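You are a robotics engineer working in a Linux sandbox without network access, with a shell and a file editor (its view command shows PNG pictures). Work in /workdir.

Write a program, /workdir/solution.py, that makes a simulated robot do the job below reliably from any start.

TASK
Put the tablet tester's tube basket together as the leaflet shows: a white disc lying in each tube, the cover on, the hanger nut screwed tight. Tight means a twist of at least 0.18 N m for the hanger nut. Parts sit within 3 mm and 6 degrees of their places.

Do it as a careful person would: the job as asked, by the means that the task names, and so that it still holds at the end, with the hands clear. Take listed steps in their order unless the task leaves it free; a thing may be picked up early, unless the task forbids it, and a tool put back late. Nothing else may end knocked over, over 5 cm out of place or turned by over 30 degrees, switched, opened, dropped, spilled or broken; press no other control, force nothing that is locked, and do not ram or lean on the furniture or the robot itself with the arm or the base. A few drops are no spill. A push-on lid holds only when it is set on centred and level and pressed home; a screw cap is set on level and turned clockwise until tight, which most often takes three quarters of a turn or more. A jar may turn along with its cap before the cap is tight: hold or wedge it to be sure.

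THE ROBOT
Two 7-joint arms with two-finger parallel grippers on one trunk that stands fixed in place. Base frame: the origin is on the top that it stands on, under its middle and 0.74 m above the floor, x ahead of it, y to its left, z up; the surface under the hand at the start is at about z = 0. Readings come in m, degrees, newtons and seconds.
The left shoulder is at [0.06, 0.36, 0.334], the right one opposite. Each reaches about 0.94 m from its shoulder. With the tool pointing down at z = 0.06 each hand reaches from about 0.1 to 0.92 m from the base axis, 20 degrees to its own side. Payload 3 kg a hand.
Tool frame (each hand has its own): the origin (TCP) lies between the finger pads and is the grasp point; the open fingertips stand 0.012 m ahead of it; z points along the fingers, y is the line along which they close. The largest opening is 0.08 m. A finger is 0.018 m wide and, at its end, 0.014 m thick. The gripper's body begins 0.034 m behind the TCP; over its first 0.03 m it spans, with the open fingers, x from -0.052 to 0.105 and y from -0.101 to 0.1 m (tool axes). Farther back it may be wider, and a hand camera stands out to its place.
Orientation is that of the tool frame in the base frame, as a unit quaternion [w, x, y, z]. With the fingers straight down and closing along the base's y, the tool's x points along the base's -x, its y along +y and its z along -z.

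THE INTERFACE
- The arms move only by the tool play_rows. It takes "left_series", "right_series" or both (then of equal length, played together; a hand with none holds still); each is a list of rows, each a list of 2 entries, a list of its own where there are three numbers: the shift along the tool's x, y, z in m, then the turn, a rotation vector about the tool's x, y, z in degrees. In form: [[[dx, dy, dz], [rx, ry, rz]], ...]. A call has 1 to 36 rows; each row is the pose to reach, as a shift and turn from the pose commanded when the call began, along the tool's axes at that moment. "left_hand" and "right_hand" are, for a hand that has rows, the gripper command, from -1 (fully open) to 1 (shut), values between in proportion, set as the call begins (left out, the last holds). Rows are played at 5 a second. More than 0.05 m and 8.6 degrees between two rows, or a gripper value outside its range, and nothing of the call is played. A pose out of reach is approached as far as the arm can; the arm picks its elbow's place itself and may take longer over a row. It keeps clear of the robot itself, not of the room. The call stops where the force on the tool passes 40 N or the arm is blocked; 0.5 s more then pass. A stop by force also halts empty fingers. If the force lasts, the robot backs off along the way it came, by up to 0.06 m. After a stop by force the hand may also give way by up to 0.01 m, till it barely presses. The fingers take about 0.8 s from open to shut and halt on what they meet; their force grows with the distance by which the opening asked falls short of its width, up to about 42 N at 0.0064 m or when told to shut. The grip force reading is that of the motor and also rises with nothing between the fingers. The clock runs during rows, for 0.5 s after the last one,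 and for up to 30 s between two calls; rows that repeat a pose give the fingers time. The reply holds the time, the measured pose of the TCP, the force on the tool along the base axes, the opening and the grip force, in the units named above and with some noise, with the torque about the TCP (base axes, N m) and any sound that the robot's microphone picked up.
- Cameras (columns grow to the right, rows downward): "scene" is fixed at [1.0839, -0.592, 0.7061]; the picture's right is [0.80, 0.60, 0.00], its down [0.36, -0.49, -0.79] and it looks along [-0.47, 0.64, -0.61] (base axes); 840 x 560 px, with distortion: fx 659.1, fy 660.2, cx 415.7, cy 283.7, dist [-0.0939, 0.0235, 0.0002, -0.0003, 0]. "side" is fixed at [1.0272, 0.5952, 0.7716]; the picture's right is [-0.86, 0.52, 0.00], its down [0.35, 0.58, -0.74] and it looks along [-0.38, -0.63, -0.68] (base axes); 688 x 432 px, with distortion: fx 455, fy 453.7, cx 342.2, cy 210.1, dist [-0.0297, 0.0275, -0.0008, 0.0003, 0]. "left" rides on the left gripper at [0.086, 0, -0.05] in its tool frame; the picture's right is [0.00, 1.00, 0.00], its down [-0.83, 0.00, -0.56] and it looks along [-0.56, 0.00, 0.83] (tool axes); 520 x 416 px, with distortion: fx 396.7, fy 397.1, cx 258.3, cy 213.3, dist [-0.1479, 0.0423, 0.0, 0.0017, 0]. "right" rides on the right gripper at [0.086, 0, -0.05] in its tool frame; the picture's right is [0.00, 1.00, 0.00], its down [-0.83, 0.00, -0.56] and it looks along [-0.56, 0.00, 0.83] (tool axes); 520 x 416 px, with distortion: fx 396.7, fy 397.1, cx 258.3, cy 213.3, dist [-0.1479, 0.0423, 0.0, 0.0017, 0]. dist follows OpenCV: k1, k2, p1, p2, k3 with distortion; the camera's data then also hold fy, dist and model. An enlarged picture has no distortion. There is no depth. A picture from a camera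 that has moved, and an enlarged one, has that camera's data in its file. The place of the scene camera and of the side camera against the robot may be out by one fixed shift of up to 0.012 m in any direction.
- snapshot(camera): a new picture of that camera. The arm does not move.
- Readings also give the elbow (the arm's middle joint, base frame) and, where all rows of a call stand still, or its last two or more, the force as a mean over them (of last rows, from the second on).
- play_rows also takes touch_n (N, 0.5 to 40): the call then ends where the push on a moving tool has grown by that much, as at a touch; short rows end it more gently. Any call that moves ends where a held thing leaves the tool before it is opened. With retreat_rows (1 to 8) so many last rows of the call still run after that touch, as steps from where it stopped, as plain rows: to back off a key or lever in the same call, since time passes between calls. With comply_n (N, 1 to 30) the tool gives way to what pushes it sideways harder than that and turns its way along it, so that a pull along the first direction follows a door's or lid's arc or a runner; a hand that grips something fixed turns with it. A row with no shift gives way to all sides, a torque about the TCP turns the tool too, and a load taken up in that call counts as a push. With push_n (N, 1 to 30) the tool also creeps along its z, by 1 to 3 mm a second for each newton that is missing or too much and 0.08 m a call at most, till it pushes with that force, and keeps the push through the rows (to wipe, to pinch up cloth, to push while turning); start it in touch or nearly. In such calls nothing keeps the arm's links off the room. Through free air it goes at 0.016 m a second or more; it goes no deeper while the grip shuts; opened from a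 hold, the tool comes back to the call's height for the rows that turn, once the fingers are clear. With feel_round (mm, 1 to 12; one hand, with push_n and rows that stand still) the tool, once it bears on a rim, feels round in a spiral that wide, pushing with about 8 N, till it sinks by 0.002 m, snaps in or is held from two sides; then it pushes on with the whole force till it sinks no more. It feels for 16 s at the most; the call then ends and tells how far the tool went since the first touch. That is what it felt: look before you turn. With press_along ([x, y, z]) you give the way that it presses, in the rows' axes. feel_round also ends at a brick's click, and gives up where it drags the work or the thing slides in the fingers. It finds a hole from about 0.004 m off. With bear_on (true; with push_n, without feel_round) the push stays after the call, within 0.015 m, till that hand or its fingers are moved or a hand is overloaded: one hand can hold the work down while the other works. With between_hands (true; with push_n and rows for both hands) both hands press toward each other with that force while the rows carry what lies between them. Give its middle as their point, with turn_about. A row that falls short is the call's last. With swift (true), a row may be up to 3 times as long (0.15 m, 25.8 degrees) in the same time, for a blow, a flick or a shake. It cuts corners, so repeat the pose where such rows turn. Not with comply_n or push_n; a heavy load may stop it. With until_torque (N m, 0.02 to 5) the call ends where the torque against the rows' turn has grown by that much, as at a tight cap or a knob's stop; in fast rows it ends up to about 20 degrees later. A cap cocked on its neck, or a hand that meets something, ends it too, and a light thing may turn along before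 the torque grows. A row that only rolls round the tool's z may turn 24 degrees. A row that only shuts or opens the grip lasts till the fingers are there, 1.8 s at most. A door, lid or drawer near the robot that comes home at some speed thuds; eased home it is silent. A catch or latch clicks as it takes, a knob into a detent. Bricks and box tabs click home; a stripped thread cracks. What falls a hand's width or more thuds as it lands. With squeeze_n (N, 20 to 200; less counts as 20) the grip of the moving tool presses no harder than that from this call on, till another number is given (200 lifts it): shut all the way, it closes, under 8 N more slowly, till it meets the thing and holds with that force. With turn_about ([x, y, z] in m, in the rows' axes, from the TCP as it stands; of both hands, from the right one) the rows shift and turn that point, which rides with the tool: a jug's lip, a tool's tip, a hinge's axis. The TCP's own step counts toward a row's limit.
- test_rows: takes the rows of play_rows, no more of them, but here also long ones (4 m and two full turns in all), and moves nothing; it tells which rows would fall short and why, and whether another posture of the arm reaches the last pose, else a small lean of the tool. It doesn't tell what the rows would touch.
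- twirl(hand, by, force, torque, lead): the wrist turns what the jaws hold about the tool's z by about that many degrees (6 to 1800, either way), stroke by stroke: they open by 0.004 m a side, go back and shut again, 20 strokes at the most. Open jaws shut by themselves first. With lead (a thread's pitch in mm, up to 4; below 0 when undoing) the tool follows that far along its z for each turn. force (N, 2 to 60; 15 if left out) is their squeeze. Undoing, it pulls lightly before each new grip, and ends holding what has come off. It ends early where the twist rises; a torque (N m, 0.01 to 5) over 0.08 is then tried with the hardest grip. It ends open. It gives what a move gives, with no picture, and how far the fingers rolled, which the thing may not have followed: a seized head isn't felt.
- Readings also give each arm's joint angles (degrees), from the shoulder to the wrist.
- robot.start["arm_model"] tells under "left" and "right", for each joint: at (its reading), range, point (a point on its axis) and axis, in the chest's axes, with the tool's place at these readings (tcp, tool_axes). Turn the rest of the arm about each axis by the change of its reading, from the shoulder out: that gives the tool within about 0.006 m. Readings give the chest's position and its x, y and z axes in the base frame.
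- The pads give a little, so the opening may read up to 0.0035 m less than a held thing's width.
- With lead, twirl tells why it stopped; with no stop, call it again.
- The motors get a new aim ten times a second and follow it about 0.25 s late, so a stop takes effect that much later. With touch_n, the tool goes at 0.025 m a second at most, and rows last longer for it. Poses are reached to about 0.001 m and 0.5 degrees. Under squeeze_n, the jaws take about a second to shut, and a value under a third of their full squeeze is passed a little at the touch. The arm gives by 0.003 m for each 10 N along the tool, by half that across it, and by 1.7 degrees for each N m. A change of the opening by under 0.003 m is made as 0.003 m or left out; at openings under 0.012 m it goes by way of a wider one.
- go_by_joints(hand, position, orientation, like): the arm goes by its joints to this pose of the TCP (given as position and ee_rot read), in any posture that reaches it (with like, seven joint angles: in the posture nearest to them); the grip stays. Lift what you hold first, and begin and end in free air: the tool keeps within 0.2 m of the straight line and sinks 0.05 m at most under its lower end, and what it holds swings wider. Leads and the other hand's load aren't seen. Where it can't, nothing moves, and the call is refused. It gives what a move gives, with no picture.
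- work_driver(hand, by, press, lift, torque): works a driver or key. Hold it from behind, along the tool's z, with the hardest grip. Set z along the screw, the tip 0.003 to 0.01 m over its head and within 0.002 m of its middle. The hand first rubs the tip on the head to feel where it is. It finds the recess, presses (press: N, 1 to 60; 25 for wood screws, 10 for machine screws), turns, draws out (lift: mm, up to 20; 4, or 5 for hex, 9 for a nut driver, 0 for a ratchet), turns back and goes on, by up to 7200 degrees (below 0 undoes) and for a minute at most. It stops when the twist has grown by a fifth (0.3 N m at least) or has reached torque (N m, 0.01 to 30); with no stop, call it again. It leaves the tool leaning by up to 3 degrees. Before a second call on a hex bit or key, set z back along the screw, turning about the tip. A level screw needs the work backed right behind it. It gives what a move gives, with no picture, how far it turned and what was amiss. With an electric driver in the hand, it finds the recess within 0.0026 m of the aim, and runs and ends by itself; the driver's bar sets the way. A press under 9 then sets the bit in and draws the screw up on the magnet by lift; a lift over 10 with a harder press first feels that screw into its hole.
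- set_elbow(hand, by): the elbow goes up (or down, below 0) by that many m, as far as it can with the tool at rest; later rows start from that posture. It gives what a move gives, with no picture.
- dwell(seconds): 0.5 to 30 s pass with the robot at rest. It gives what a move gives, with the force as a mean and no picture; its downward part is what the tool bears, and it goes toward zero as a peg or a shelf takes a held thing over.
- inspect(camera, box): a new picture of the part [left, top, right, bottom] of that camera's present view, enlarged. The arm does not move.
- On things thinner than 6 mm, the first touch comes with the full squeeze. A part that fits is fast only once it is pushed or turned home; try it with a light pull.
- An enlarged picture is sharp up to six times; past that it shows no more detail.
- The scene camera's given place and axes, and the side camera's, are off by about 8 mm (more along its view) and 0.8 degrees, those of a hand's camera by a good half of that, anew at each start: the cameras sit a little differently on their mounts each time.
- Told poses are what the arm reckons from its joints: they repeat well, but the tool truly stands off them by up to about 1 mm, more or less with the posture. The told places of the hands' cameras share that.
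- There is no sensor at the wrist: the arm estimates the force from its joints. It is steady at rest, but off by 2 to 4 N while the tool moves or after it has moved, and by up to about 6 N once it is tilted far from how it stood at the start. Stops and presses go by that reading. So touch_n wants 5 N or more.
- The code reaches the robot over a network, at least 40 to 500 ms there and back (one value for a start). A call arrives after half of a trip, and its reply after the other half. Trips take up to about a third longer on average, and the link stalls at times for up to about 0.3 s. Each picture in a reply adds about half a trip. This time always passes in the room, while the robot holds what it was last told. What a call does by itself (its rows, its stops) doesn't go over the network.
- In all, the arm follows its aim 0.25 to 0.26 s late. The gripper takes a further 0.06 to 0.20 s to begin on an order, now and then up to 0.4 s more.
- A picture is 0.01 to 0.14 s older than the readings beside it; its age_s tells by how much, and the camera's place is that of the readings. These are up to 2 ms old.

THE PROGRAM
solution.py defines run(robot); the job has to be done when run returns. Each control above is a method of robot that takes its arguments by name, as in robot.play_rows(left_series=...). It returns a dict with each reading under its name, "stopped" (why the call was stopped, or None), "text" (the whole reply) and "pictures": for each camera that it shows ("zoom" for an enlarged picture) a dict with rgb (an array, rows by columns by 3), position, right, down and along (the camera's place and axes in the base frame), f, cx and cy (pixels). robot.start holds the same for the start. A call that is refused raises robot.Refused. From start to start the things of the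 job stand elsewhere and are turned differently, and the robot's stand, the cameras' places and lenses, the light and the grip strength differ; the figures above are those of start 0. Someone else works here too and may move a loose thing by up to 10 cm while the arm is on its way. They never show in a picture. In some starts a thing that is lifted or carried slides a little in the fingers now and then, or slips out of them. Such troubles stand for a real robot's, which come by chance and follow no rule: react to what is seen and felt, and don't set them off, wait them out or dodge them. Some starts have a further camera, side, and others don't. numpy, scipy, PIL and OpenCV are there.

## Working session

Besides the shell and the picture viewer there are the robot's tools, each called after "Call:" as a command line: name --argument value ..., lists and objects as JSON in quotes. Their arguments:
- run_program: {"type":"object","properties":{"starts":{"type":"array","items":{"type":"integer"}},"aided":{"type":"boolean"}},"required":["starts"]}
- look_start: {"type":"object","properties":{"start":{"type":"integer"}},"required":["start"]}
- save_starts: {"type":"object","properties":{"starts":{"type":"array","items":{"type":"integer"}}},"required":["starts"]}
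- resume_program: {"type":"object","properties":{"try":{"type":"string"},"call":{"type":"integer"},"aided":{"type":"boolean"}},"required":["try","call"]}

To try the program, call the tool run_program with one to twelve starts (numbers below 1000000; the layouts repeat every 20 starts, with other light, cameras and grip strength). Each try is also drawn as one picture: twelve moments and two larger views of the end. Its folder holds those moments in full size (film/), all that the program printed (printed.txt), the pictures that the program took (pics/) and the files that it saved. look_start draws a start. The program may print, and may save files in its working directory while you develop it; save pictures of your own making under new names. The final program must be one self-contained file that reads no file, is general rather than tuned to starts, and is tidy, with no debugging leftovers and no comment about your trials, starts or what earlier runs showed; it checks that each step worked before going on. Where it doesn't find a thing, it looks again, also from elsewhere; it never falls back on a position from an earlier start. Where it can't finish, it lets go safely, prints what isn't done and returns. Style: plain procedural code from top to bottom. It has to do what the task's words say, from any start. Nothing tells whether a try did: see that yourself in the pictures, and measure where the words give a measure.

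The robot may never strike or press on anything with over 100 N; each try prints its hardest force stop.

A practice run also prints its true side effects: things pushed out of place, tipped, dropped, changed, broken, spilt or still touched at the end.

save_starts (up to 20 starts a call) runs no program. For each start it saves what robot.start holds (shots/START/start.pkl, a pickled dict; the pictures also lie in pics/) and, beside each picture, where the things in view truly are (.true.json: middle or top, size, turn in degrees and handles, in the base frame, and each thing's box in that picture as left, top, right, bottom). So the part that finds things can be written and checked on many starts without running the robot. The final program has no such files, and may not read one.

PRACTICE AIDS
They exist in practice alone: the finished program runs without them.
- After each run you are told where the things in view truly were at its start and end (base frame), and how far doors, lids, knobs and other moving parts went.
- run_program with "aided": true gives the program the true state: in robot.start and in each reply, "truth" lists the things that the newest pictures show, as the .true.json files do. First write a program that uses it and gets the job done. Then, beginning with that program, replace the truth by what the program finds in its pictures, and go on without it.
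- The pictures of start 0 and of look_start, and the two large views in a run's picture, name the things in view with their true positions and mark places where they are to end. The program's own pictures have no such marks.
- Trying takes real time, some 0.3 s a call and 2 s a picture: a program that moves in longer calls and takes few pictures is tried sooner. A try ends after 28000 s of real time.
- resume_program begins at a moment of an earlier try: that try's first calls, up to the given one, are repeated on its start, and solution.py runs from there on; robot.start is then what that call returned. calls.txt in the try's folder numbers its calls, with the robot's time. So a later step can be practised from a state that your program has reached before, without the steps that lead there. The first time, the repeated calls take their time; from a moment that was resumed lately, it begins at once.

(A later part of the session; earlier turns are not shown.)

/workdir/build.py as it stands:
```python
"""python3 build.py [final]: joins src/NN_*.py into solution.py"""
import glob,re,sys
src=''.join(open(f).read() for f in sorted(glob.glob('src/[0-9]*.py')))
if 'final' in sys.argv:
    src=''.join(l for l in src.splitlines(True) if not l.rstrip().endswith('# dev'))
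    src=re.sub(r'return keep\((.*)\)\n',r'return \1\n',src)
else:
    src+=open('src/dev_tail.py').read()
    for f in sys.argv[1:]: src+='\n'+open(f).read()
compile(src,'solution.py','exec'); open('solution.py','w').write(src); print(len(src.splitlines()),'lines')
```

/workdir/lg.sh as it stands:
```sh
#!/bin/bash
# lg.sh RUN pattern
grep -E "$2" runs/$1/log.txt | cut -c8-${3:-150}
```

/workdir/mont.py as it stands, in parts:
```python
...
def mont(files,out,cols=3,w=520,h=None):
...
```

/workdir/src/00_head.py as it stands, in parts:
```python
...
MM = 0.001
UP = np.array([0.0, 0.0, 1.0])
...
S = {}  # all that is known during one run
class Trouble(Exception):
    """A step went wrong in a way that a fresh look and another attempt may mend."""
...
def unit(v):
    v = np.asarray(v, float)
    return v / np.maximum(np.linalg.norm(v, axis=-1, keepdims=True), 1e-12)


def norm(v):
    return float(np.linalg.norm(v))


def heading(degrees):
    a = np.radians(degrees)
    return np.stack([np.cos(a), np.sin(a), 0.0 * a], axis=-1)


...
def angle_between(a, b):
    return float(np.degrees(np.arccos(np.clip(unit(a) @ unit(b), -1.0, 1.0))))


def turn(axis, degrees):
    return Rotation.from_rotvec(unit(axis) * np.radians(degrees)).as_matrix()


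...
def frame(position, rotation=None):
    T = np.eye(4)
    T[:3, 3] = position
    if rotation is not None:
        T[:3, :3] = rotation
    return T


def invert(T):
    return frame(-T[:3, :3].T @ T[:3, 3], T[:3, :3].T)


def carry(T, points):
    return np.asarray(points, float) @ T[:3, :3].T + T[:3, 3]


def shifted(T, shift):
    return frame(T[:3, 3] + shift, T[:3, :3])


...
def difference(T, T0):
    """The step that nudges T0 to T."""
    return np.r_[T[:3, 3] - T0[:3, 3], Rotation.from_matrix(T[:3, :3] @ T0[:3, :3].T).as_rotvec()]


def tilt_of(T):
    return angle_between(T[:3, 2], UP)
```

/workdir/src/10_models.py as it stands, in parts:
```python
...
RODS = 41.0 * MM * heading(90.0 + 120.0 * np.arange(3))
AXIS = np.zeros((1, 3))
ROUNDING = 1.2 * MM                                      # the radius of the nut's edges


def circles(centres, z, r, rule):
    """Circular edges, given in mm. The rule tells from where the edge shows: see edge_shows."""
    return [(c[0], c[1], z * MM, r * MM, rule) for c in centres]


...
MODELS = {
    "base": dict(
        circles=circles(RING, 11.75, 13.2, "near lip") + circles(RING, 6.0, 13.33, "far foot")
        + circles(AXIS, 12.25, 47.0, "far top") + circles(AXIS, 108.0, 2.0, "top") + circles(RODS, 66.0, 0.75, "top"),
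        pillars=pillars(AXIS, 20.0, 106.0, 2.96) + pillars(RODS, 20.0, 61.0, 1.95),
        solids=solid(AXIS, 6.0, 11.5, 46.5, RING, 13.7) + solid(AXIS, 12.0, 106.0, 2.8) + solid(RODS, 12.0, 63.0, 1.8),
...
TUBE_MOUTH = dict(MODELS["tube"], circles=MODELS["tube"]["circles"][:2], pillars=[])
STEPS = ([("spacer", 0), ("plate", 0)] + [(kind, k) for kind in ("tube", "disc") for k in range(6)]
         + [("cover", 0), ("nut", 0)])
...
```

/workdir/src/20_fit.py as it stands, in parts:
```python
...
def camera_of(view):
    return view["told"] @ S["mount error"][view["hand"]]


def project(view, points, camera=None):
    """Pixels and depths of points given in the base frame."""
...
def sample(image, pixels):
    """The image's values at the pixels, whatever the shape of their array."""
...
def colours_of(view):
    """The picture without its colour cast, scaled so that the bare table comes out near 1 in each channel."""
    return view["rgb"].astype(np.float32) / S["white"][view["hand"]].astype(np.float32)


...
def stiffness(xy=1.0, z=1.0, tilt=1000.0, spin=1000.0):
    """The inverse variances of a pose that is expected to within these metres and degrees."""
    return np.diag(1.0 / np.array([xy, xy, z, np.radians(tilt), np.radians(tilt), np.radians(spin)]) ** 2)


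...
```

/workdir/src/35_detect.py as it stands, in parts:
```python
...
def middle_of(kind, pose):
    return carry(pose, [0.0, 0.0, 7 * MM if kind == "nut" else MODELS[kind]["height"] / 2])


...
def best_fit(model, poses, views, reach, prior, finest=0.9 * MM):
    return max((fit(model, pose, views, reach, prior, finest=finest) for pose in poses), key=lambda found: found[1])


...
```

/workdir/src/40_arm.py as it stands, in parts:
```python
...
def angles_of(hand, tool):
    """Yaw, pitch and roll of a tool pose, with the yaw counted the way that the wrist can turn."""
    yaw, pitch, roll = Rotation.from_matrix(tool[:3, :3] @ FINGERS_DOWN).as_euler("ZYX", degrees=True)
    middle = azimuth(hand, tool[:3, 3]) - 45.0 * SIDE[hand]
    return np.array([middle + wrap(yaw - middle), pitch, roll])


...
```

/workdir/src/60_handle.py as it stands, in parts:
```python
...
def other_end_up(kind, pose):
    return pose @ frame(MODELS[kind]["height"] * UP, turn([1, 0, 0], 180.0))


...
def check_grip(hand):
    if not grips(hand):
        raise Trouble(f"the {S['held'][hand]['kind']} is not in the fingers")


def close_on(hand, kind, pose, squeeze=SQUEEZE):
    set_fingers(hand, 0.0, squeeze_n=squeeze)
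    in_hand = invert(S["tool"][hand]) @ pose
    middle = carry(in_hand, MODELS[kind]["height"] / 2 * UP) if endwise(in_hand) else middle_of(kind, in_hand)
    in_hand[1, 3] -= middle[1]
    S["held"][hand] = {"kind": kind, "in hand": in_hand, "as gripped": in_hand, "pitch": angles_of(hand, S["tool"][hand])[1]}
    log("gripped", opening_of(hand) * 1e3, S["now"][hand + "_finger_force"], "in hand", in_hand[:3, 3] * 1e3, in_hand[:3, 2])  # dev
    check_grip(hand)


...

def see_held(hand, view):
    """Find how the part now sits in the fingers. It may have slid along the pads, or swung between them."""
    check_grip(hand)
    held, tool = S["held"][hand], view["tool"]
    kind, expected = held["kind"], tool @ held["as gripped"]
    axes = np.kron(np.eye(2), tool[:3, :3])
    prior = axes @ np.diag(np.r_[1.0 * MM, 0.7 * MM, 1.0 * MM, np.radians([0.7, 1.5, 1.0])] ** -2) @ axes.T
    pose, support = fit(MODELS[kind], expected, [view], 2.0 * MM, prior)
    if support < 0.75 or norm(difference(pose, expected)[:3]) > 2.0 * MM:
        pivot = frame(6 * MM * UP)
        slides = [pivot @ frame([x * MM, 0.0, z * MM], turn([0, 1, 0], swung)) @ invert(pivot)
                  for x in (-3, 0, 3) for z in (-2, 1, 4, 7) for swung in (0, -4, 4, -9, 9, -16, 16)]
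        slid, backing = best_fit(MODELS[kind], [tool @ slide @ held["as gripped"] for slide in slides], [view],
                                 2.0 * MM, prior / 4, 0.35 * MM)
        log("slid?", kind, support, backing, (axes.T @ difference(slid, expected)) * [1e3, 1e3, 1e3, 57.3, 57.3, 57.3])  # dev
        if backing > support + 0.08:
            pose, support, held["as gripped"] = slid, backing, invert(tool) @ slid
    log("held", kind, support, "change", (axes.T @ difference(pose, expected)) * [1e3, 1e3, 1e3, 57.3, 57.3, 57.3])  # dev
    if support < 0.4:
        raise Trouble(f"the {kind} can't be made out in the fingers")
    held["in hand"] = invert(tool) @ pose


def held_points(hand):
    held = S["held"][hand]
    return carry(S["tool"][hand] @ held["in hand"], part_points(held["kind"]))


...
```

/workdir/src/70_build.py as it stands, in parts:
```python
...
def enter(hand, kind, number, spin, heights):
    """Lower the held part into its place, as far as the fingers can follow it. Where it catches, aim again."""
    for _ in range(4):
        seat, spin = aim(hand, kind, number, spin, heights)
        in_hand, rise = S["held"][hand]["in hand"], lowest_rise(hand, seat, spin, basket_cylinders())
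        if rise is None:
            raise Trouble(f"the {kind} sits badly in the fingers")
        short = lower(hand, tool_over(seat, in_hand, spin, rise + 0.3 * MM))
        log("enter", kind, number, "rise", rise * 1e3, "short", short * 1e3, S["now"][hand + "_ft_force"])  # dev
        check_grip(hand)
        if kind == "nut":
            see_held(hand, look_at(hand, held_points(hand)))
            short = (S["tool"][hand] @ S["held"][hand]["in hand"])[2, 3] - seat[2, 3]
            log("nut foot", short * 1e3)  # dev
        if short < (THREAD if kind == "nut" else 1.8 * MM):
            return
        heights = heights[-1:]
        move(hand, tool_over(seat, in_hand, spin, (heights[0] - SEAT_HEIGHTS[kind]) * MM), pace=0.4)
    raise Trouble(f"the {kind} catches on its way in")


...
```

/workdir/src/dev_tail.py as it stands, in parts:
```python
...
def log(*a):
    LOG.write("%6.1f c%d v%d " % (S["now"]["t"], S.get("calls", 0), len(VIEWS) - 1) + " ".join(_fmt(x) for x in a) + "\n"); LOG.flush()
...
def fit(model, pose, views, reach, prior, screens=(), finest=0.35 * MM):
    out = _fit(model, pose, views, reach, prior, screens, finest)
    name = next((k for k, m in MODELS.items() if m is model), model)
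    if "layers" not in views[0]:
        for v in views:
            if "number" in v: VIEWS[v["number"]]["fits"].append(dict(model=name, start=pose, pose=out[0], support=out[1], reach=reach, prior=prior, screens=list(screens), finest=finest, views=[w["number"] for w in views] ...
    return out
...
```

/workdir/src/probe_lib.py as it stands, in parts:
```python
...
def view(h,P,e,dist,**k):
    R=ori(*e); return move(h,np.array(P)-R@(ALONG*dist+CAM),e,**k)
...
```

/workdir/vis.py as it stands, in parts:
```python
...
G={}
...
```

```bash
cd /workdir && cp -r src src_bak_0240 && python3 - <<'EOF'
import re
p='src/10_models.py'; s=open(p).read()
s=s.replace('''AXIS = np.zeros((1, 3))
''','''AXIS = np.zeros((1, 3))
HOLES = np.r_[AXIS, 6.0 * MM * heading(90.0 * np.arange(4))]  # through a disc
''')
s=s.replace('''STEPS = (''','''DISC_FACE = dict(MODELS["disc"], pillars=[], circles=circles(HOLES, 9.5, 0.85, "top") + circles(AXIS, 9.5, 9.8, "top")
                 + circles(AXIS, 0.55, 10.35, "near foot"))
STEPS = (''')
open(p,'w').write(s)

p='src/60_handle.py'; s=open(p).read()
a=s.index('def see_held('); b=s.index('def held_points(')
s=s[:a]+'''def find_holes(view, pose, reach):
    """Look for a disc's five dark holes in the plane of its top. Gives how clearly they show, and the pose that has them."""
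    cell = 0.25 * MM
    span = int(reach / cell)
    steps = np.arange(-span - 32, span + 33) * cell
    face = np.stack(np.broadcast_arrays(steps[None, :], steps[:, None], MODELS["disc"]["height"]), axis=-1)
    patch = sample(colours_of(view)[..., 1], project(view, carry(pose, face))[0])
    dark = 1.0 - cv2.GaussianBlur(patch, (0, 0), 1.5) / (cv2.GaussianBlur(patch, (0, 0), 7.0) + 0.02)
    spins = np.arange(0.0, 90.0, 5.0)
    patterns = np.array([HOLES @ turn(UP, spin).T for spin in spins])[..., :2]
    shifts = np.stack(np.meshgrid(steps[32:-32], steps[32:-32]), axis=-1).reshape(-1, 2)
    found = sample(dark, (patterns + shifts[:, None, None] - steps[0]) / cell)
    k, j = np.unravel_index((found.min(axis=2) + found.mean(axis=2)).argmax(), found.shape[:2])
    return float(found[k, j].min()), pose @ frame(np.r_[shifts[k], 0.0], turn(UP, spins[j]))


def see_disc(view, poses, reach):
    """Find a disc by its face, near one of these poses. Gives its pose and the support for that."""
    clearness, pose = max((find_holes(view, pose, reach) for pose in poses), key=lambda found: found[0])
    log("holes", clearness)  # dev
    for _ in range(2):
        pose, support = fit(DISC_FACE, pose, [view], 0.8 * MM, stiffness(5 * MM, 5 * MM, 8.0, 8.0), finest=0.2 * MM)
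    return pose, support


def swung(tool, pose, degrees):
    """The pose of a held part after it has swung between the pads."""
    pivot = tool @ frame(8 * MM * UP)
    return pivot @ frame([0, 0, 0], turn([0, 1, 0], degrees)) @ invert(pivot) @ pose


def see_held_disc(view, expected):
    """One picture tells the distance less well than the grip does, so the grip has a say in that where they agree."""
    tool = view["tool"]
    pose, support = see_disc(view, [swung(tool, expected, degrees) for degrees in (0, -10, 10, -20, 20, -30, 30)], 8 * MM)
    sight = unit(middle_of("disc", pose) - camera_of(view)[:3, 3])
    astray = (carry(expected, 7 * MM * UP) - carry(pose, 7 * MM * UP)) @ tool[:3, 0] / (sight @ tool[:3, 0])
    log("astray", astray * 1e3)  # dev
    return shifted(pose, 0.6 * astray * sight * (abs(astray) < 2.0 * MM)), support


def see_held_part(view, held, expected):
    """Try the pose in which the part was gripped; if that fits badly, those to which it may have sunk or swung."""
    tool, model = view["tool"], MODELS[held["kind"]]
    axes = np.kron(np.eye(2), tool[:3, :3])
    prior = axes @ np.diag(np.r_[1.0 * MM, 0.7 * MM, 1.0 * MM, np.radians([0.7, 1.5, 1.0])] ** -2) @ axes.T
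    pose, support = fit(model, expected, [view], 2.0 * MM, prior)
    if support < 0.75 or norm(difference(pose, expected)[:3]) > 2.0 * MM:
        ways = [-UP] + [way for way in [tool[:3, :3] @ held["down"]] if angle_between(way, -UP) > 15.0]
        sinkings = np.r_[-2.5, 0.0, 2.5, 5.0, 8.0, np.arange(11.0, model["height"] / MM / 3, 3.0)] * MM
        poses = [swung(tool, shifted(expected, sinking * way), degrees) for way in ways for sinking in sinkings
                 for degrees in (0, -4, 4, -9, 9, -16, 16)]
        slid, backing = best_fit(model, poses, [view], 2.0 * MM, prior, 0.35 * MM)
        log("slid?", held["kind"], support, backing, (axes.T @ difference(slid, expected)) * [1e3, 1e3, 1e3, 57.3, 57.3, 57.3])  # dev
        if backing > support + 0.08:
            pose, support, held["as gripped"] = slid, backing, invert(tool) @ slid
    return pose, support


def see_held(hand, view):
    """Find how the part now sits in the fingers."""
    check_grip(hand)
    held, tool = S["held"][hand], view["tool"]
    kind, expected = held["kind"], tool @ held["as gripped"]
    facing = expected[:3, 2] @ unit(camera_of(view)[:3, 3] - expected[:3, 3])
    if kind == "disc" and abs(facing) > 0.3:
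        pose, support = see_held_disc(view, expected if facing > 0 else other_end_up(kind, expected))
        pose = pose if facing > 0 else other_end_up(kind, pose)
    else:
        pose, support = see_held_part(view, held, expected)
    log("held", kind, support, "change", (np.kron(np.eye(2), tool[:3, :3]).T @ difference(pose, expected)) * [1e3, 1e3, 1e3, 57.3, 57.3, 57.3])  # dev
    if support < 0.4:
        raise Trouble(f"the {kind} can't be made out in the fingers")
    held["in hand"] = invert(tool) @ pose


'''+s[b:]
s=s.replace('''    S["held"][hand] = {"kind": kind, "in hand": in_hand, "as gripped": in_hand, "pitch": angles_of(hand, S["tool"][hand])[1]}
''','''    S["held"][hand] = {"kind": kind, "in hand": in_hand, "as gripped": in_hand, "down": -S["tool"][hand][2, :3],
                       "pitch": angles_of(hand, S["tool"][hand])[1]}
''')
open(p,'w').write(s)
EOF
python3 build.py; cat vis.py | head -30
cat > t3.py <<'EOF'
from dv import *
H=pickle.load(open('v/held.pkl','rb'))
kinds=sys.argv[1].split(',')
def load(h):
    v=dict(h['view']); v['rgb']=cv2.imdecode(np.frombuffer(v['png'],np.uint8),1); S['mount error']=h['mount']; S['white']=h['white']; return v
G['check_grip']=lambda hand: None
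LOGS=[]
G['log']=lambda *a: LOGS.append(a)
D=[]
for n,h in enumerate(H):
    if h['kind'] not in kinds: continue
    v=load(h); k=h['kind']; ex=v['tool']@h['base']; hand=v['hand']; LOGS.clear()
    S['held']={hand:{'kind':k,'in hand':h['base'],'as gripped':h['base'],'down':np.array([0,0,1.])}}
    try: see_held(hand,v)
    except Trouble: pass
    p=v['tool']@S['held'][hand]['in hand']; A=v['tool'][:3,:3]
    T=[t for t in v['truth'] if t['name'].endswith(k)]
    if not T: continue
    mid=carry(p,[0,0,MODELS[k]['height']/2])
    tr=min(T,key=lambda t:norm(t['centre']-mid))
    e=(mid-tr['centre'])@A*1e3; L={a[0]:a[1:] for a in LOGS}
    tt=min(tr['tilt'],180-tr['tilt']); te=min(tilt_of(p),180-tilt_of(p))
    row=np.r_[e,te-tt,L['held'][1]]; D.append(row)
    ch=L['held'][3]
    if norm(e)>2.2 or abs(te-tt)>2 or L['held'][1]<0.65 or norm(ch[:3])>2 or abs(ch[4])>3:
        print(n,h['run'],'t%.0f'%v['t'],k,'err',e.round(1),'tilt %.1f true %.1f'%(te,tt),'sup %.2f'%L['held'][1],'chg',ch[:5].round(1),'holes %.2f'%L['holes'][0] if 'holes' in L else '', 'astray %.1f'%L['astray'][0] if 'astray' in L else '')
D=np.array(D); print(len(D),np.median(D,0).round(2),(1.48*np.median(abs(D-np.median(D,0)),0)).round(2))
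EOF
time python3 t3.py disc
```

```text
2083 lines
import pickle,cv2,numpy as np,glob
from mont import mont
G={}
def lib(*names):
    src=''.join(open(f).read() for f in sorted(glob.glob('src/[0-9]*.py')) if not names or f[4:6] in names)
    exec(compile(src,'lib','exec'),G); return G
from dat import *
from scipy.spatial.transform import Rotation
def views_of(s,run='004'):
    d=load(s,run); S=G['S']; S['mount error']={h:np.eye(4) for h in ('left','right')}; V=[]
    for v in d['views']:
        q=v['read']['ee_rot']; T=G['frame'](v['read']['position'],Rotation.from_quat(q[1:]+q[:1]).as_matrix())
        w=G['make_view'](v['hand'],v,T,0.08); w['tag']=v['tag']; V.append(w)
    S['white']={}
    for h in ('left','right'):
        px=np.concatenate([w['rgb'][:300].reshape(-1,3) for w in V if w['hand']==h and w['tag']=='survey']).astype(float)
        l=px.sum(1); S['white'][h]=np.median(px[l>np.percentile(l,70)],axis=0)
    return V,d['truth']
def draw(model,pose,view,scale=2,img=None,col=(0,0,255),screens=()):
    im=cv2.resize(view['rgb'][...,::-1].copy(),None,fx=scale,fy=scale,interpolation=cv2.INTER_CUBIC) if img is None else img
    p,t,n=G['edges_in_view'](model,pose,view,0.001,screens)
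    for u in G['project'](view,G['carry'](pose,p))[0]:
        cv2.circle(im,tuple(int(round(a)) for a in (u+0.5)*scale-0.5),1,col,-1)
    return im
def rectify(view,pose,z,half,res=0.0001):
    n=int(half/res); g=np.arange(-n,n+1)*res; X,Y=np.meshgrid(g,-g)
    P=G['carry'](pose,np.stack([X,Y,0*X+z],-1)); px=G['project'](view,P)[0].astype(np.float32)
    return cv2.remap(view['rgb'][...,::-1].copy(),px,None,cv2.INTER_CUBIC)
36 40 t667 disc err [3.4 0.6 1.2] tilt 6.4 true 21.0 sup 0.73 chg [ 5.  -0.5  1.2 26.7 25.9] holes 0.46 astray 3.9
76 41 t644 disc err [0.4 0.1 8.4] tilt 0.1 true 28.0 sup 0.31 chg [-12.6   1.6  -1.7   6.3 -28.7] holes 0.15 astray -11.3
77 41 t648 disc err [0.1 0.2 8.1] tilt 15.9 true 19.0 sup 0.29 chg [ -9.3   0.9  -4.1   7.2 -30.5] holes 0.21 astray -7.0
78 41 t651 disc err [-0.4 -0.5  8.4] tilt 25.7 true 19.0 sup 0.29 chg [-11.9   1.   -1.4   8.6 -25.8] holes 0.14 astray -10.9
88 41 t1061 disc err [-0.2  0.6  0.8] tilt 3.8 true 3.0 sup 0.97 chg [ 0.7  0.  -0.  -1.7  3. ] holes 0.29 astray 0.7
125 42 t732 disc err [-0.6  0.2  0.7] tilt 0.2 true 1.0 sup 0.24 chg [ -9.2  -1.1  -5.2  17.4 -26.6] holes 0.18 astray -6.6
127 42 t779 disc err [0.7 0.4 0.2] tilt 14.6 true 21.0 sup 0.85 chg [ 0.2  0.5  1.4 49.4  4.3] holes 0.46 astray -0.4
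129 42 t809 disc err [ 0.  -0.3  0.8] tilt 0.6 true 1.0 sup 0.25 chg [-14.1  -3.5  -5.3  17.3 -28.6] holes 0.21 astray -11.9
162 43 t742 disc err [ 0.6 -0.5  2.1] tilt 0.1 true 0.0 sup 0.90 chg [-0.2 -0.1 -0.   0.4  0.3] holes 0.29 astray -0.8
215 44 t702 disc err [ 0.5 -0.6 -0.9] tilt 0.3 true 0.0 sup 0.95 chg [ 0.  -0.1  2.7  0.   0.2] holes 0.41 astray -0.1
216 44 t704 disc err [-0.  -0.4 -0.4] tilt 1.4 true 1.0 sup 0.96 chg [ 0.  -0.1  2.7  0.2  0.2] holes 0.38 astray -0.1
217 44 t708 disc err [ 0.2  0.  -1.2] tilt 1.6 true 1.0 sup 0.98 chg [ 0.1 -0.1  2.7  0.1  0.2] holes 0.38 astray 0.1
266 46 t695 disc err [-6.1  0.6  3.4] tilt 30.9 true 23.0 sup 0.56 chg [ -8.9   0.4  -4.5  16.1 -27.1] holes 0.25 astray -6.4
267 46 t700 disc err [-4.8  0.3  3.3] tilt 13.2 true 9.0 sup 0.54 chg [ -8.1   0.2  -4.5  15.1 -23.5] holes 0.34 astray -5.9
270 46 t1098 disc err [0.2 0.  1. ] tilt 0.3 true 0.0 sup 0.31 chg [-10.   -5.9  -5.7  17.9 -25.7] holes 0.21 astray -7.6
312 47 t869 disc err [0.1 0.  1.1] tilt 0.3 true 0.0 sup 0.20 chg [-10.5   6.8  -3.8   3.4 -28.5] holes 0.19 astray -8.3
326 47 t1036 disc err [ 0.2 -0.2  0.6] tilt 5.7 true 6.0 sup 0.86 chg [-0.6 -0.2  0.3  3.2 -3.2] holes 0.20 astray -0.4
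327 47 t1040 disc err [ 0.2 -0.6  1.3] tilt 1.2 true 1.0 sup 0.92 chg [-0.7 -0.1  0.2  3.4 -3.8] holes 0.24 astray -0.2
338 48 t206 disc err [ 0.4 -0.1  1. ] tilt 0.4 true 8.0 sup 0.24 chg [ 2.  -9.3  0.8  6.3 -8.1] holes 0.06 astray 4.0
410 49 t778 disc err [ 3.3 -0.1  1.3] tilt 9.5 true 22.0 sup 0.64 chg [ 4.7 -0.1  2.8 43.3 26.6] holes 0.46 astray 3.0
447 50 t549 disc err [-0.5  0.6  7.9] tilt 0.2 true 24.0 sup 0.36 chg [-10.1  -0.6  -3.4  19.5 -22.8] holes 0.28 astray -7.8
448 50 t553 disc err [-0.2  0.4  8.5] tilt 16.5 true 9.0 sup 0.36 chg [ -9.5  -0.5  -3.7  21.5 -22.7] holes 0.31 astray -7.1
193 [ 0.12 -0.04  0.55  0.18  0.93] [0.42 0.45 0.56 0.45 0.04]
real	0m24.089s
user	0m22.295s
sys	0m3.092s
```

```bash
cd /workdir && cat > t4.py <<'EOF'
from dv import *
H=pickle.load(open('v/held.pkl','rb'))
def load(h):
    v=dict(h['view']); v['rgb']=cv2.imdecode(np.frombuffer(v['png'],np.uint8),1); S['mount error']=h['mount']; S['white']=h['white']; return v
ims=[]
for n in map(int,sys.argv[1:]):
    h=H[n]; v=load(h); ex=v['tool']@h['base']
    c=project(v,middle_of(h['kind'],ex))[0]; r=22e-3*v['focal'][0]/0.105
    M=np.array([[160/r,0,160-c[0]*160/r],[0,160/r,160-c[1]*160/r]])
    im=cv2.warpAffine(v['rgb'][...,::-1].copy(),M,(320,320),flags=cv2.INTER_CUBIC)
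    cv2.putText(im,'%d f%.0f'%(n,v['focal'][0]),(3,14),0,0.5,(0,255,255),1); ims.append(im)
mont(ims,'v/a.png',4,320)
EOF
python3 t4.py 36 125 127 129 270 312 338 410 326 266 76 447
```

```text
(no output)
```

View /workdir/v/a.png

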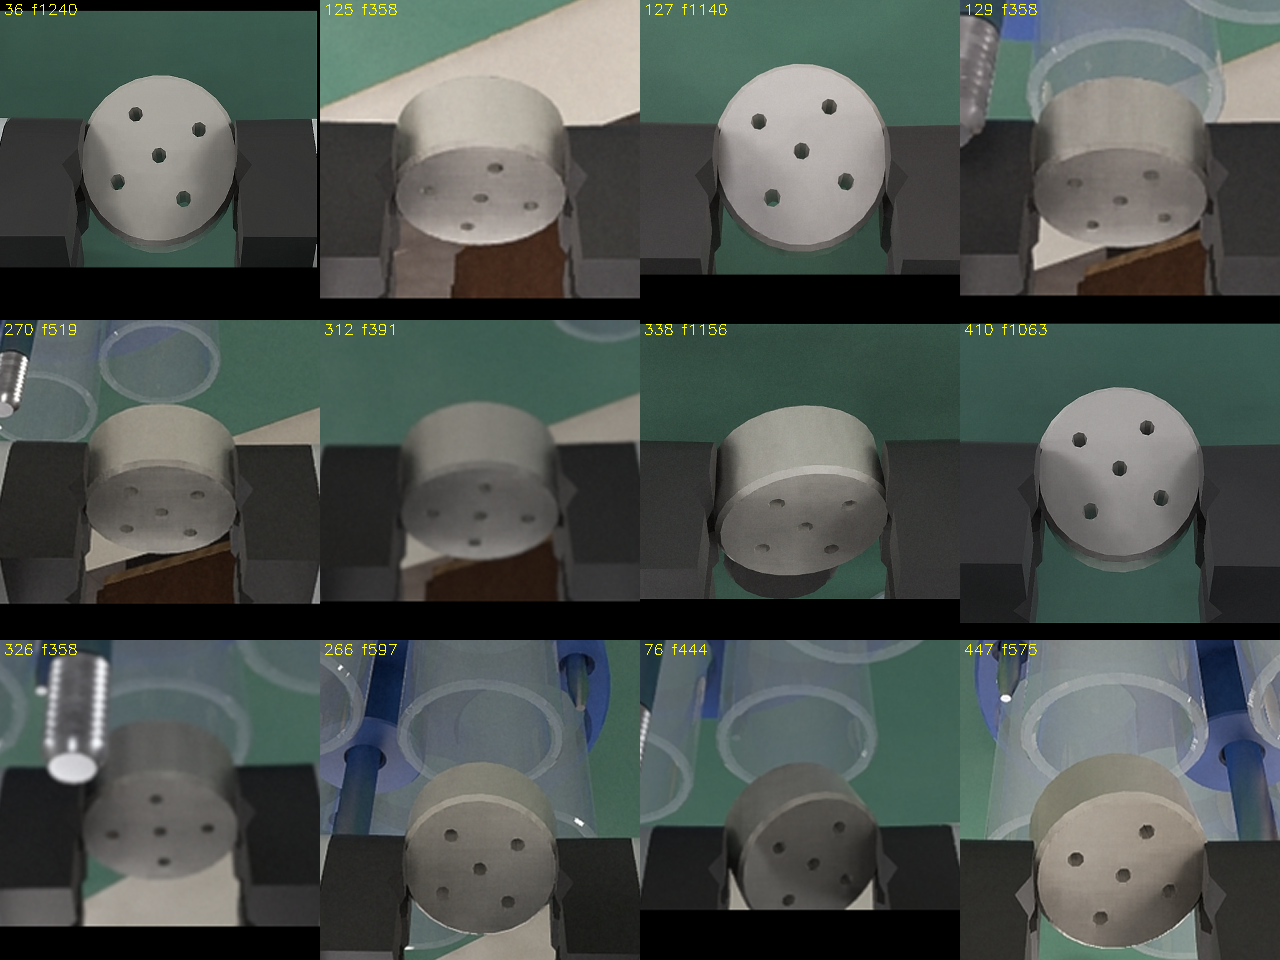

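```bash
cd /workdir && python3 - <<'EOF'
p='src/60_handle.py'; s=open(p).read()
a=s.index('def find_holes('); b=s.index('def see_held_part(')
s=s[:a]+'''def find_holes(view, pose, reach):
    """The pose, shifted within reach in the plane of its top and spun, at which a disc's five dark holes show best."""
    cell, spins = 0.25 * MM, np.arange(0.0, 90.0, 5.0)
    steps = np.arange(-int(reach / cell) - 40, int(reach / cell) + 41) * cell
    face = np.stack(np.broadcast_arrays(steps[None, :], steps[:, None], MODELS["disc"]["height"]), axis=-1)
    patch = cv2.GaussianBlur(sample(colours_of(view).mean(axis=2), project(view, carry(pose, face))[0]), (0, 0), 1.5)
    round_about = [np.roll(patch, np.round(step[:2]).astype(int), (0, 1)) for step in 8.0 * heading(45.0 * np.arange(8))]
    dark = np.sqrt(np.clip(1.0 - patch / (np.sort(round_about, axis=0)[1] + 0.02), 0.0, 0.25)).astype(np.float32)
    patterns = np.array([HOLES @ turn(UP, spin).T for spin in spins])[..., :2]
    shifts = np.stack(np.meshgrid(steps[40:-40], steps[40:-40]), axis=-1).reshape(-1, 2)
    found = sample(cv2.GaussianBlur(dark, (0, 0), 1.0), (patterns + shifts[:, None, None] - steps[0]) / cell).mean(axis=2)
    k, j = np.unravel_index(found.argmax(), found.shape)
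    return pose @ frame(np.r_[shifts[k], 0.0], turn(UP, spins[j]))


def see_disc(view, poses, reach):
    """Find a disc by its face, near one of these poses. Gives its pose and the support for that."""
    prior = stiffness(5 * MM, 5 * MM, 8.0, 8.0)
    pose = best_fit(DISC_FACE, [find_holes(view, pose, reach) for pose in poses], [view], 1.0 * MM, prior, 0.2 * MM)[0]
    return fit(DISC_FACE, pose, [view], 0.6 * MM, prior, finest=0.2 * MM)


def swung(tool, pose, degrees):
    """The pose of a held part after it has swung between the pads."""
    pivot = tool @ frame(8 * MM * UP)
    return pivot @ frame([0, 0, 0], turn([0, 1, 0], degrees)) @ invert(pivot) @ pose


def see_held_disc(view, expected):
    """One picture tells the distance less well than the grip does, so the grip has a say in that where they agree."""
    tool = view["tool"]
    pose, support = see_disc(view, [expected], 1.5 * MM)
    if support < 0.8:
        slid, backing = see_disc(view, [swung(tool, expected, degrees) for degrees in range(-30, 31, 10)], 9 * MM)
        pose, support = (slid, backing) if backing > support + 0.05 else (pose, support)
    sight = unit(middle_of("disc", pose) - camera_of(view)[:3, 3])
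    astray = (carry(expected, 7 * MM * UP) - carry(pose, 7 * MM * UP)) @ tool[:3, 0] / (sight @ tool[:3, 0])
    log("astray", astray * 1e3)  # dev
    return shifted(pose, 0.6 * astray * sight * (abs(astray) < 2.0 * MM)), support


'''+s[b:]
open(p,'w').write(s)
EOF
time python3 t3.py disc
```

```text
76 41 t644 disc err [0.4 0.1 8.4] tilt 0.1 true 28.0 sup 0.37 chg [-12.3   0.7  -0.3   9.4 -21.2]  astray -12.0
77 41 t648 disc err [0.1 0.2 8.1] tilt 15.9 true 19.0 sup 0.37 chg [-11.4   0.9  -0.7   7.6 -19. ]  astray -11.2
78 41 t651 disc err [-0.4 -0.5  8.4] tilt 25.7 true 19.0 sup 0.34 chg [ 2.2 -1.2 -0.8  0.6  0.9]  astray 2.8
88 41 t1061 disc err [-0.2  0.6  0.8] tilt 3.8 true 3.0 sup 0.98 chg [ 0.7  0.  -0.  -1.7  3. ]  astray 0.8
89 41 t1065 disc err [ 0.6 -0.1  0.8] tilt 2.8 true 3.0 sup 0.98 chg [ 0.6  0.1 -0.  -1.6  3. ]  astray 0.6
127 42 t779 disc err [0.7 0.4 0.2] tilt 14.5 true 21.0 sup 0.85 chg [ 0.2  0.5  1.4 49.4  4.4]  astray -0.3
162 43 t742 disc err [ 0.6 -0.5  2.1] tilt 0.1 true 0.0 sup 0.90 chg [-0.2 -0.1 -0.   0.4  0.3]  astray -0.8
215 44 t702 disc err [ 0.6 -0.6 -0.9] tilt 0.3 true 0.0 sup 0.95 chg [ 0.  -0.1  2.7  0.   0.3]  astray -0.0
216 44 t704 disc err [-0.  -0.4 -0.4] tilt 1.3 true 1.0 sup 0.96 chg [ 0.  -0.1  2.7  0.2  0.2]  astray -0.1
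217 44 t708 disc err [ 0.2  0.  -1.2] tilt 1.6 true 1.0 sup 0.98 chg [ 0.1 -0.1  2.7  0.1  0.2]  astray 0.1
266 46 t695 disc err [-0.7  0.6  0.3] tilt 22.8 true 23.0 sup 0.92 chg [ -2.8   0.3  -7.3  10.4 -20.2]  astray -0.2
267 46 t700 disc err [-2.5  0.3  2.7] tilt 6.9 true 9.0 sup 0.57 chg [ -5.2   0.3  -4.8   9.7 -18.8]  astray -3.3
326 47 t1036 disc err [ 0.2 -0.2  0.6] tilt 5.7 true 6.0 sup 0.86 chg [-0.6 -0.2  0.3  3.2 -3.2]  astray -0.4
327 47 t1040 disc err [ 0.2 -0.6  1.3] tilt 1.2 true 1.0 sup 0.93 chg [-0.6 -0.1  0.2  3.4 -3.8]  astray -0.2
366 48 t587 disc err [0.1 0.3 0.1] tilt 5.1 true 5.0 sup 0.99 chg [ 0.   0.4 -0.5 -3.7 -3.3]  astray 0.1
447 50 t549 disc err [-0.5  0.6  7.9] tilt 0.2 true 24.0 sup 0.39 chg [ -7.6   0.2  -4.   13.4 -20.4]  astray -5.6
448 50 t553 disc err [-5.1  0.5  4.5] tilt 8.8 true 9.0 sup 0.45 chg [ -7.    0.1  -4.4  14.5 -20.4]  astray -4.8
193 [ 0.12 -0.04  0.49  0.17  0.93] [0.41 0.45 0.53 0.45 0.04]
real	0m9.420s
user	0m9.412s
sys	0m0.266s
```

```bash
cd /workdir && python3 - <<'EOF'
p='src/60_handle.py'; s=open(p).read()
s=s.replace('''    prior = stiffness(5 * MM, 5 * MM, 8.0, 8.0)
    pose = best_fit(DISC_FACE, [find_holes(view, pose, reach) for pose in poses], [view], 1.0 * MM, prior, 0.2 * MM)[0]
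    return fit(DISC_FACE, pose, [view], 0.6 * MM, prior, finest=0.2 * MM)
''','''    for _ in range(4):
        poses = [find_holes(view, pose, reach) for pose in poses]
        pose, support = best_fit(DISC_FACE, poses, [view], 1.0 * MM, stiffness(5 * MM, 5 * MM, 8.0, 8.0), 0.2 * MM)
        poses, reach = [pose], 1.0 * MM
    return pose, support
''')
open(p,'w').write(s)
EOF
time python3 t3.py disc;  time python3 t3.py tube,spacer,plate,cover,nut; for s in 41 46 48 50; do ./lg.sh 025_start$s holes | grep -v "\[0.[2-9]" ; done
```

```text
76 41 t644 disc err [0.4 0.1 8.4] tilt 0.1 true 28.0 sup 0.37 chg [-12.2   0.7  -0.5   9.5 -21.6]  astray -11.9
77 41 t648 disc err [-9.7  1.4  7.5] tilt 10.1 true 19.0 sup 0.40 chg [-11.6   0.6  -0.9  10.  -21.1]  astray -11.2
78 41 t651 disc err [-0.4 -0.5  8.4] tilt 25.7 true 19.0 sup 0.34 chg [ 2.2 -1.2 -0.7  0.6  0.9]  astray 2.7
88 41 t1061 disc err [-0.2  0.6  0.8] tilt 3.8 true 3.0 sup 0.96 chg [ 0.7  0.  -0.  -1.7  3. ]  astray 0.7
127 42 t779 disc err [0.8 0.4 0.4] tilt 11.8 true 21.0 sup 0.88 chg [ 0.4  0.5  1.8 48.8  6.9]  astray -0.4
162 43 t742 disc err [ 0.6 -0.5  2.1] tilt 0.1 true 0.0 sup 0.90 chg [-0.2 -0.1 -0.   0.4  0.3]  astray -0.8
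215 44 t702 disc err [ 0.6 -0.6 -0.9] tilt 0.3 true 0.0 sup 0.95 chg [ 0.  -0.1  2.7  0.   0.3]  astray -0.0
216 44 t704 disc err [-0.  -0.4 -0.4] tilt 1.4 true 1.0 sup 0.96 chg [ 0.  -0.1  2.7  0.2  0.2]  astray -0.0
217 44 t708 disc err [ 0.2  0.  -1.2] tilt 1.6 true 1.0 sup 0.98 chg [ 0.1 -0.1  2.7  0.1  0.2]  astray 0.0
266 46 t695 disc err [-0.6  0.6  0.3] tilt 22.7 true 23.0 sup 0.92 chg [ -2.8   0.3  -7.3  10.2 -20.2]  astray -0.2
267 46 t700 disc err [0.1 0.2 0.3] tilt 8.1 true 9.0 sup 0.96 chg [ -2.8   0.3  -7.3  10.4 -20. ]  astray -0.2
326 47 t1036 disc err [ 0.2 -0.2  0.6] tilt 5.7 true 6.0 sup 0.86 chg [-0.6 -0.2  0.3  3.3 -3.1]  astray -0.4
327 47 t1040 disc err [ 0.2 -0.6  1.4] tilt 1.1 true 1.0 sup 0.92 chg [-0.7 -0.1  0.2  3.4 -3.8]  astray -0.3
366 48 t587 disc err [0.1 0.3 0.1] tilt 5.1 true 5.0 sup 0.99 chg [ 0.1  0.4 -0.5 -3.7 -3.3]  astray 0.1
447 50 t549 disc err [-0.8  0.   1.1] tilt 23.5 true 24.0 sup 0.87 chg [ -2.1  -1.1  -7.1  17.3 -13.6]  astray 1.7
448 50 t553 disc err [-0.4 -0.2  1.7] tilt 9.1 true 9.0 sup 0.90 chg [ -2.   -1.1  -7.2  17.3 -13.8]  astray 2.0
193 [ 0.12 -0.04  0.49  0.17  0.93] [0.42 0.45 0.53 0.43 0.04]
44 41 t174 spacer err [ 1.3  0.1 -0.5] tilt 0.5 true 0.0 sup 0.64 chg [ 0.4 -0.2  0.  -0.1  0.3]  
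143 43 t392 tube err [ 0.7 -0.6  2.1] tilt 0.5 true 0.0 sup 0.80 chg [-0.5 -0.  -0.2 -0.1 -0.2]  
144 43 t396 tube err [ 0.2 -0.5  2.7] tilt 0.3 true 0.0 sup 0.84 chg [-0.6  0.  -0.  -0.1 -0.1]  
145 43 t508 tube err [0.2 0.2 2.5] tilt 0.1 true 0.0 sup 0.84 chg [-0.5  0.1  1.6  0.1 -0.1]  
146 43 t513 tube err [-0.4  0.4  2.1] tilt 0.3 true 0.0 sup 0.90 chg [-0.6  0.1  1.6  0.1 -0.1]  
148 43 t558 tube err [ 0.3 -0.4  1.5] tilt 0.3 true 0.0 sup 0.90 chg [-1.2  0.2  1.6 -0.2 -0.3]  
149 43 t564 tube err [-0.2 -0.5  1.5] tilt 0.1 true 0.0 sup 0.89 chg [-1.2  0.2  1.7 -0.2 -0.2]  
150 43 t567 tube err [ 0.1 -0.7  2.3] tilt 0.1 true 0.0 sup 0.90 chg [-1.1  0.2  1.7 -0.2 -0.2]  
151 43 t600 tube err [0.7 0.3 2.6] tilt 0.1 true 0.0 sup 0.83 chg [-0.4  0.1  2.  -0.1 -0.1]  
152 43 t606 tube err [ 1.  -0.4  1.9] tilt 0.3 true 0.0 sup 0.86 chg [-0.2  0.1  1.4 -0.  -0.4]  
153 43 t610 tube err [ 0.1 -0.3  2.4] tilt 0.5 true 0.0 sup 0.88 chg [-0.4  0.1  1.8 -0.  -0.2]  
154 43 t644 tube err [-0.  -0.4  2.5] tilt 0.3 true 0.0 sup 0.90 chg [-0.8  0.1  1.6 -0.2 -0.2]  
155 43 t648 tube err [-0.1  0.2  2.3] tilt 0.3 true 0.0 sup 0.89 chg [-0.9  0.1  1.6 -0.2 -0.2]  
156 43 t652 tube err [-0.1  0.1  2.4] tilt 0.2 true 0.0 sup 0.89 chg [-0.8  0.1  1.6 -0.2 -0.1]  
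186 44 t297 plate err [ 0.2 -0.4 -0.8] tilt 0.3 true 0.0 sup 0.38 chg [ 0.  -0.   0.  -0.2 -0.2]  
187 44 t301 plate err [ 0.2 -0.5 -0.6] tilt 0.3 true 0.0 sup 0.39 chg [ 0.   0.   0.1 -0.2 -0.2]  
188 44 t304 plate err [-0.4 -0.3 -1.6] tilt 0.2 true 0.0 sup 0.37 chg [ 0.1  0.  -0.  -0.2 -0.1]  
209 44 t597 tube err [-2.1  0.6 -2.5] tilt 0.8 true 2.0 sup 0.73 chg [13.7  0.2 10.4 -0.2 -0. ]  
339 48 t239 plate err [-0.4 -0.5 -0.1] tilt 0.2 true 0.0 sup 0.32 chg [ 0.2  0.3 -0.  -0.1  0.2]  
340 48 t243 plate err [-0.3 -0.3  0.1] tilt 0.3 true 0.0 sup 0.37 chg [ 0.3  0.1  0.  -0.1  0. ]  
341 48 t245 plate err [-0.1 -0.3  0.3] tilt 0.3 true 0.0 sup 0.32 chg [ 0.3  0.2 -0.1 -0.2  0.3]  
463 51 t186 plate err [-0.6  0.2  0.3] tilt 0.2 true 0.0 sup 0.33 chg [ 0.  -0.1  0.1 -0.  -0.2]  
464 51 t190 plate err [-0.1 -0.   0.4] tilt 0.2 true 0.0 sup 0.33 chg [-0.  -0.1  0.1 -0.  -0.3]  
465 51 t193 plate err [-0.4 -0.3  0.4] tilt 0.2 true 0.0 sup 0.34 chg [ 0.  -0.1  0.1 -0.  -0.3]  
314 [ 0.06 -0.1   0.51  0.19  0.85] [0.5  0.5  0.59 0.16 0.04]
c332 v110 holes 0 [0.02 0.38 0.28 0.19]
c347 v114 holes 0 [0.01 0.39 0.29 0.26]
c495 v166 holes 4 [0.01 0.04 0.05 0.06]
c497 v167 holes 4 [0.02 0.04 0.05 0.06]
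c559 v194 holes 4 [0.02 0.02 0.03 0.04]
c561 v195 holes 4 [0.02 0.03 0.04 0.04]
c563 v196 holes 5 [0.05 0.05 0.05 0.05]
c565 v197 holes 5 [0.05 0.05 0.05 0.05]
c596 v206 holes 4 [0.02 0.03 0.04 0.04]
c598 v207 holes 4 [0.01 0.03 0.04 0.04]
c660 v234 holes 4 [0.01 0.03 0.04 0.03]
c662 v235 holes 4 [0.01 0.04 0.05 0.05]
c664 v236 holes 5 [0.05 0.04 0.05 0.05]
c666 v237 holes 5 [0.05 0.05 0.05 0.06]
c732 v266 holes 4 [0.01 0.04 0.04 0.04]
c734 v267 holes 4 [0.01 0.04 0.05 0.04]
c736 v268 holes 5 [0.05 0.05 0.05 0.06]
c738 v269 holes 5 [0.05 0.05 0.05 0.05]
c338 v111 holes 0 [0.01 0.42 0.42 0.37]
c351 v114 holes 0 [0.11 0.08 0.06 0.06]
c353 v115 holes 0 [0.11 0.07 0.07 0.06]
c415 v142 holes 0 [0.11 0.09 0.07 0.07]
c417 v143 holes 0 [0.10 0.07 0.07 0.06]
c419 v144 holes 1 [0.05 0.06 0.05 0.06]
c421 v145 holes 1 [0.06 0.06 0.06 0.06]
c423 v146 holes 2 [0.05 0.04 0.04 0.04]
c426 v147 holes 2 [0.05 0.05 0.05 0.05]
c428 v148 holes 3 [0.04 0.04 0.04 0.04]
c430 v149 holes 3 [0.05 0.05 0.05 0.04]
c432 v150 holes 4 [0.05 0.04 0.04 0.04]
c434 v151 holes 4 [0.06 0.06 0.06 0.06]
c436 v152 holes 5 [0.05 0.06 0.07 0.07]
c438 v153 holes 5 [0.04 0.05 0.05 0.05]
c458 v159 holes 0 [0.06 0.10 0.09 0.09]
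c460 v160 holes 0 [0.07 0.09 0.09 0.10]
c522 v187 holes 0 [0.07 0.10 0.10 0.09]
c524 v188 holes 0 [0.08 0.10 0.10 0.10]
c526 v189 holes 1 [0.06 0.06 0.06 0.06]
c528 v190 holes 1 [0.05 0.06 0.06 0.06]
c530 v191 holes 2 [0.06 0.05 0.05 0.05]
c533 v192 holes 2 [0.04 0.04 0.04 0.04]
c535 v193 holes 3 [0.04 0.05 0.05 0.05]
c537 v194 holes 3 [0.05 0.05 0.05 0.05]
c539 v195 holes 4 [0.05 0.05 0.04 0.05]
c541 v196 holes 4 [0.05 0.05 0.06 0.05]
c543 v197 holes 5 [0.05 0.05 0.05 0.05]
c545 v198 holes 5 [0.05 0.06 0.06 0.06]
c565 v204 holes 0 [0.11 0.12 0.11 0.09]
c567 v205 holes 0 [0.18 0.11 0.12 0.11]
c629 v232 holes 0 [0.16 0.13 0.12 0.11]
c631 v233 holes 0 [0.13 0.12 0.13 0.10]
c633 v234 holes 1 [0.05 0.05 0.05 0.05]
c635 v235 holes 1 [0.05 0.04 0.04 0.04]
c637 v236 holes 2 [0.05 0.05 0.05 0.05]
c640 v237 holes 2 [0.05 0.04 0.04 0.04]
c642 v238 holes 3 [0.05 0.04 0.04 0.04]
c644 v239 holes 3 [0.05 0.04 0.04 0.04]
c646 v240 holes 4 [0.05 0.05 0.05 0.05]
c648 v241 holes 4 [0.04 0.05 0.05 0.05]
c650 v242 holes 5 [0.05 0.06 0.06 0.06]
c652 v243 holes 5 [0.05 0.05 0.05 0.05]
c672 v249 holes 0 [0.18 0.21 0.12 0.08]
c738 v276 holes 0 [0.18 0.16 0.13 0.08]
c740 v277 holes 0 [0.18 0.17 0.12 0.04]
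c742 v278 holes 1 [0.06 0.05 0.05 0.05]
c744 v279 holes 1 [0.05 0.04 0.04 0.04]
c746 v280 holes 2 [0.06 0.05 0.05 0.05]
c749 v281 holes 2 [0.05 0.05 0.05 0.04]
c751 v282 holes 3 [0.04 0.04 0.04 0.04]
c753 v283 holes 3 [0.05 0.05 0.05 0.05]
c755 v284 holes 4 [0.04 0.05 0.05 0.05]
c757 v285 holes 4 [0.05 0.06 0.05 0.05]
c759 v286 holes 5 [0.04 0.05 0.05 0.05]
c761 v287 holes 5 [0.05 0.05 0.05 0.05]
c782 v293 holes 0 [0.10 0.30 0.28 0.17]
c323 v102 holes 1 [0.02 0.10 0.08 0.05]
c325 v103 holes 1 [0.01 0.09 0.06 0.05]
c386 v130 holes 1 [0.02 0.08 0.04 0.03]
c388 v131 holes 1 [0.01 0.07 0.04 0.02]
c390 v132 holes 2 [0.04 0.05 0.05 0.04]
c392 v133 holes 2 [0.04 0.05 0.05 0.05]
c394 v134 holes 3 [0.05 0.05 0.05 0.05]
c396 v135 holes 3 [0.04 0.05 0.05 0.05]
c398 v136 holes 4 [0.04 0.05 0.04 0.04]
c400 v137 holes 4 [0.05 0.05 0.05 0.05]
c402 v138 holes 5 [0.04 0.04 0.03 0.03]
c405 v139 holes 5 [0.05 0.05 0.05 0.05]
c555 v192 holes 5 [0.04 0.04 0.04 0.04]
c557 v193 holes 5 [0.04 0.05 0.05 0.05]
c623 v222 holes 5 [0.04 0.05 0.05 0.05]
c625 v223 holes 5 [0.04 0.04 0.04 0.05]
c691 v252 holes 5 [0.05 0.05 0.05 0.04]
c693 v253 holes 5 [0.04 0.05 0.04 0.04]
c759 v282 holes 5 [0.04 0.05 0.04 0.04]
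c761 v283 holes 5 [0.04 0.05 0.04 0.04]
c823 v310 holes 5 [0.04 0.05 0.05 0.05]
c825 v311 holes 5 [0.04 0.04 0.04 0.04]
c284 v94 holes 1 [0.02 0.39 0.34 0.27]
c297 v97 holes 1 [0.01 0.01 0.00 0.00]
c299 v98 holes 1 [0.01 0.01 0.00 0.01]
c360 v125 holes 1 [0.01 0.01 0.01 0.00]
c362 v126 holes 1 [0.01 0.01 0.00 0.00]
c364 v127 holes 2 [0.04 0.04 0.03 0.03]
c366 v128 holes 2 [0.04 0.04 0.04 0.04]
c368 v129 holes 3 [0.04 0.04 0.04 0.04]
c370 v130 holes 3 [0.04 0.04 0.04 0.04]
c372 v131 holes 4 [0.04 0.04 0.04 0.04]
c374 v132 holes 4 [0.04 0.04 0.04 0.04]
c376 v133 holes 5 [0.04 0.05 0.05 0.04]
c379 v134 holes 5 [0.04 0.04 0.04 0.04]
c400 v140 holes 1 [0.15 0.09 0.09 0.09]
c402 v141 holes 1 [0.12 0.09 0.09 0.09]
c463 v168 holes 1 [0.11 0.07 0.08 0.09]
c465 v169 holes 1 [0.15 0.07 0.07 0.08]
c467 v170 holes 2 [0.04 0.04 0.04 0.04]
c469 v171 holes 2 [0.04 0.04 0.03 0.03]
c471 v172 holes 3 [0.04 0.05 0.05 0.05]
c473 v173 holes 3 [0.04 0.04 0.04 0.04]
c475 v174 holes 4 [0.04 0.04 0.04 0.03]
c477 v175 holes 4 [0.04 0.04 0.04 0.04]
c479 v176 holes 5 [0.04 0.05 0.04 0.04]
c482 v177 holes 5 [0.04 0.05 0.05 0.04]
c506 v184 holes 1 [0.17 0.10 0.08 0.08]
c508 v185 holes 1 [0.15 0.09 0.10 0.09]
c569 v212 holes 1 [0.14 0.10 0.11 0.11]
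c571 v213 holes 1 [0.14 0.09 0.10 0.09]
c573 v214 holes 2 [0.05 0.05 0.05 0.05]
c575 v215 holes 2 [0.04 0.04 0.04 0.04]
c577 v216 holes 3 [0.04 0.04 0.04 0.04]
c579 v217 holes 3 [0.04 0.04 0.04 0.04]
c581 v218 holes 4 [0.04 0.04 0.04 0.04]
c583 v219 holes 4 [0.04 0.05 0.05 0.05]
c585 v220 holes 5 [0.04 0.05 0.05 0.05]
c588 v221 holes 5 [0.04 0.05 0.05 0.05]
c612 v228 holes 1 [0.15 0.15 0.11 0.05]
c614 v229 holes 1 [0.18 0.17 0.09 0.04]
c675 v256 holes 1 [0.18 0.16 0.11 0.06]
c677 v257 holes 1 [0.18 0.16 0.09 0.04]
c679 v258 holes 2 [0.04 0.04 0.04 0.03]
c681 v259 holes 2 [0.05 0.05 0.04 0.04]
c683 v260 holes 3 [0.04 0.04 0.04 0.04]
c685 v261 holes 3 [0.04 0.04 0.04 0.04]
c687 v262 holes 4 [0.04 0.04 0.04 0.04]
c689 v263 holes 4 [0.04 0.04 0.04 0.04]
c691 v264 holes 5 [0.04 0.05 0.05 0.04]
c694 v265 holes 5 [0.04 0.04 0.04 0.04]
c717 v272 holes 1 [0.07 0.32 0.20 0.15]
c782 v299 holes 1 [0.09 0.28 0.24 0.19]
c784 v300 holes 2 [0.04 0.04 0.04 0.04]
c786 v301 holes 2 [0.04 0.04 0.04 0.04]
c788 v302 holes 3 [0.04 0.04 0.04 0.04]
c790 v303 holes 3 [0.05 0.05 0.05 0.05]
c792 v304 holes 4 [0.04 0.04 0.04 0.04]
c794 v305 holes 4 [0.04 0.03 0.03 0.03]
c796 v306 holes 5 [0.04 0.04 0.04 0.04]
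c798 v307 holes 5 [0.04 0.04 0.04 0.04]
real	0m17.473s
user	0m17.526s
sys	0m0.211s

real	0m44.365s
user	0m43.169s
sys	0m1.372s
```

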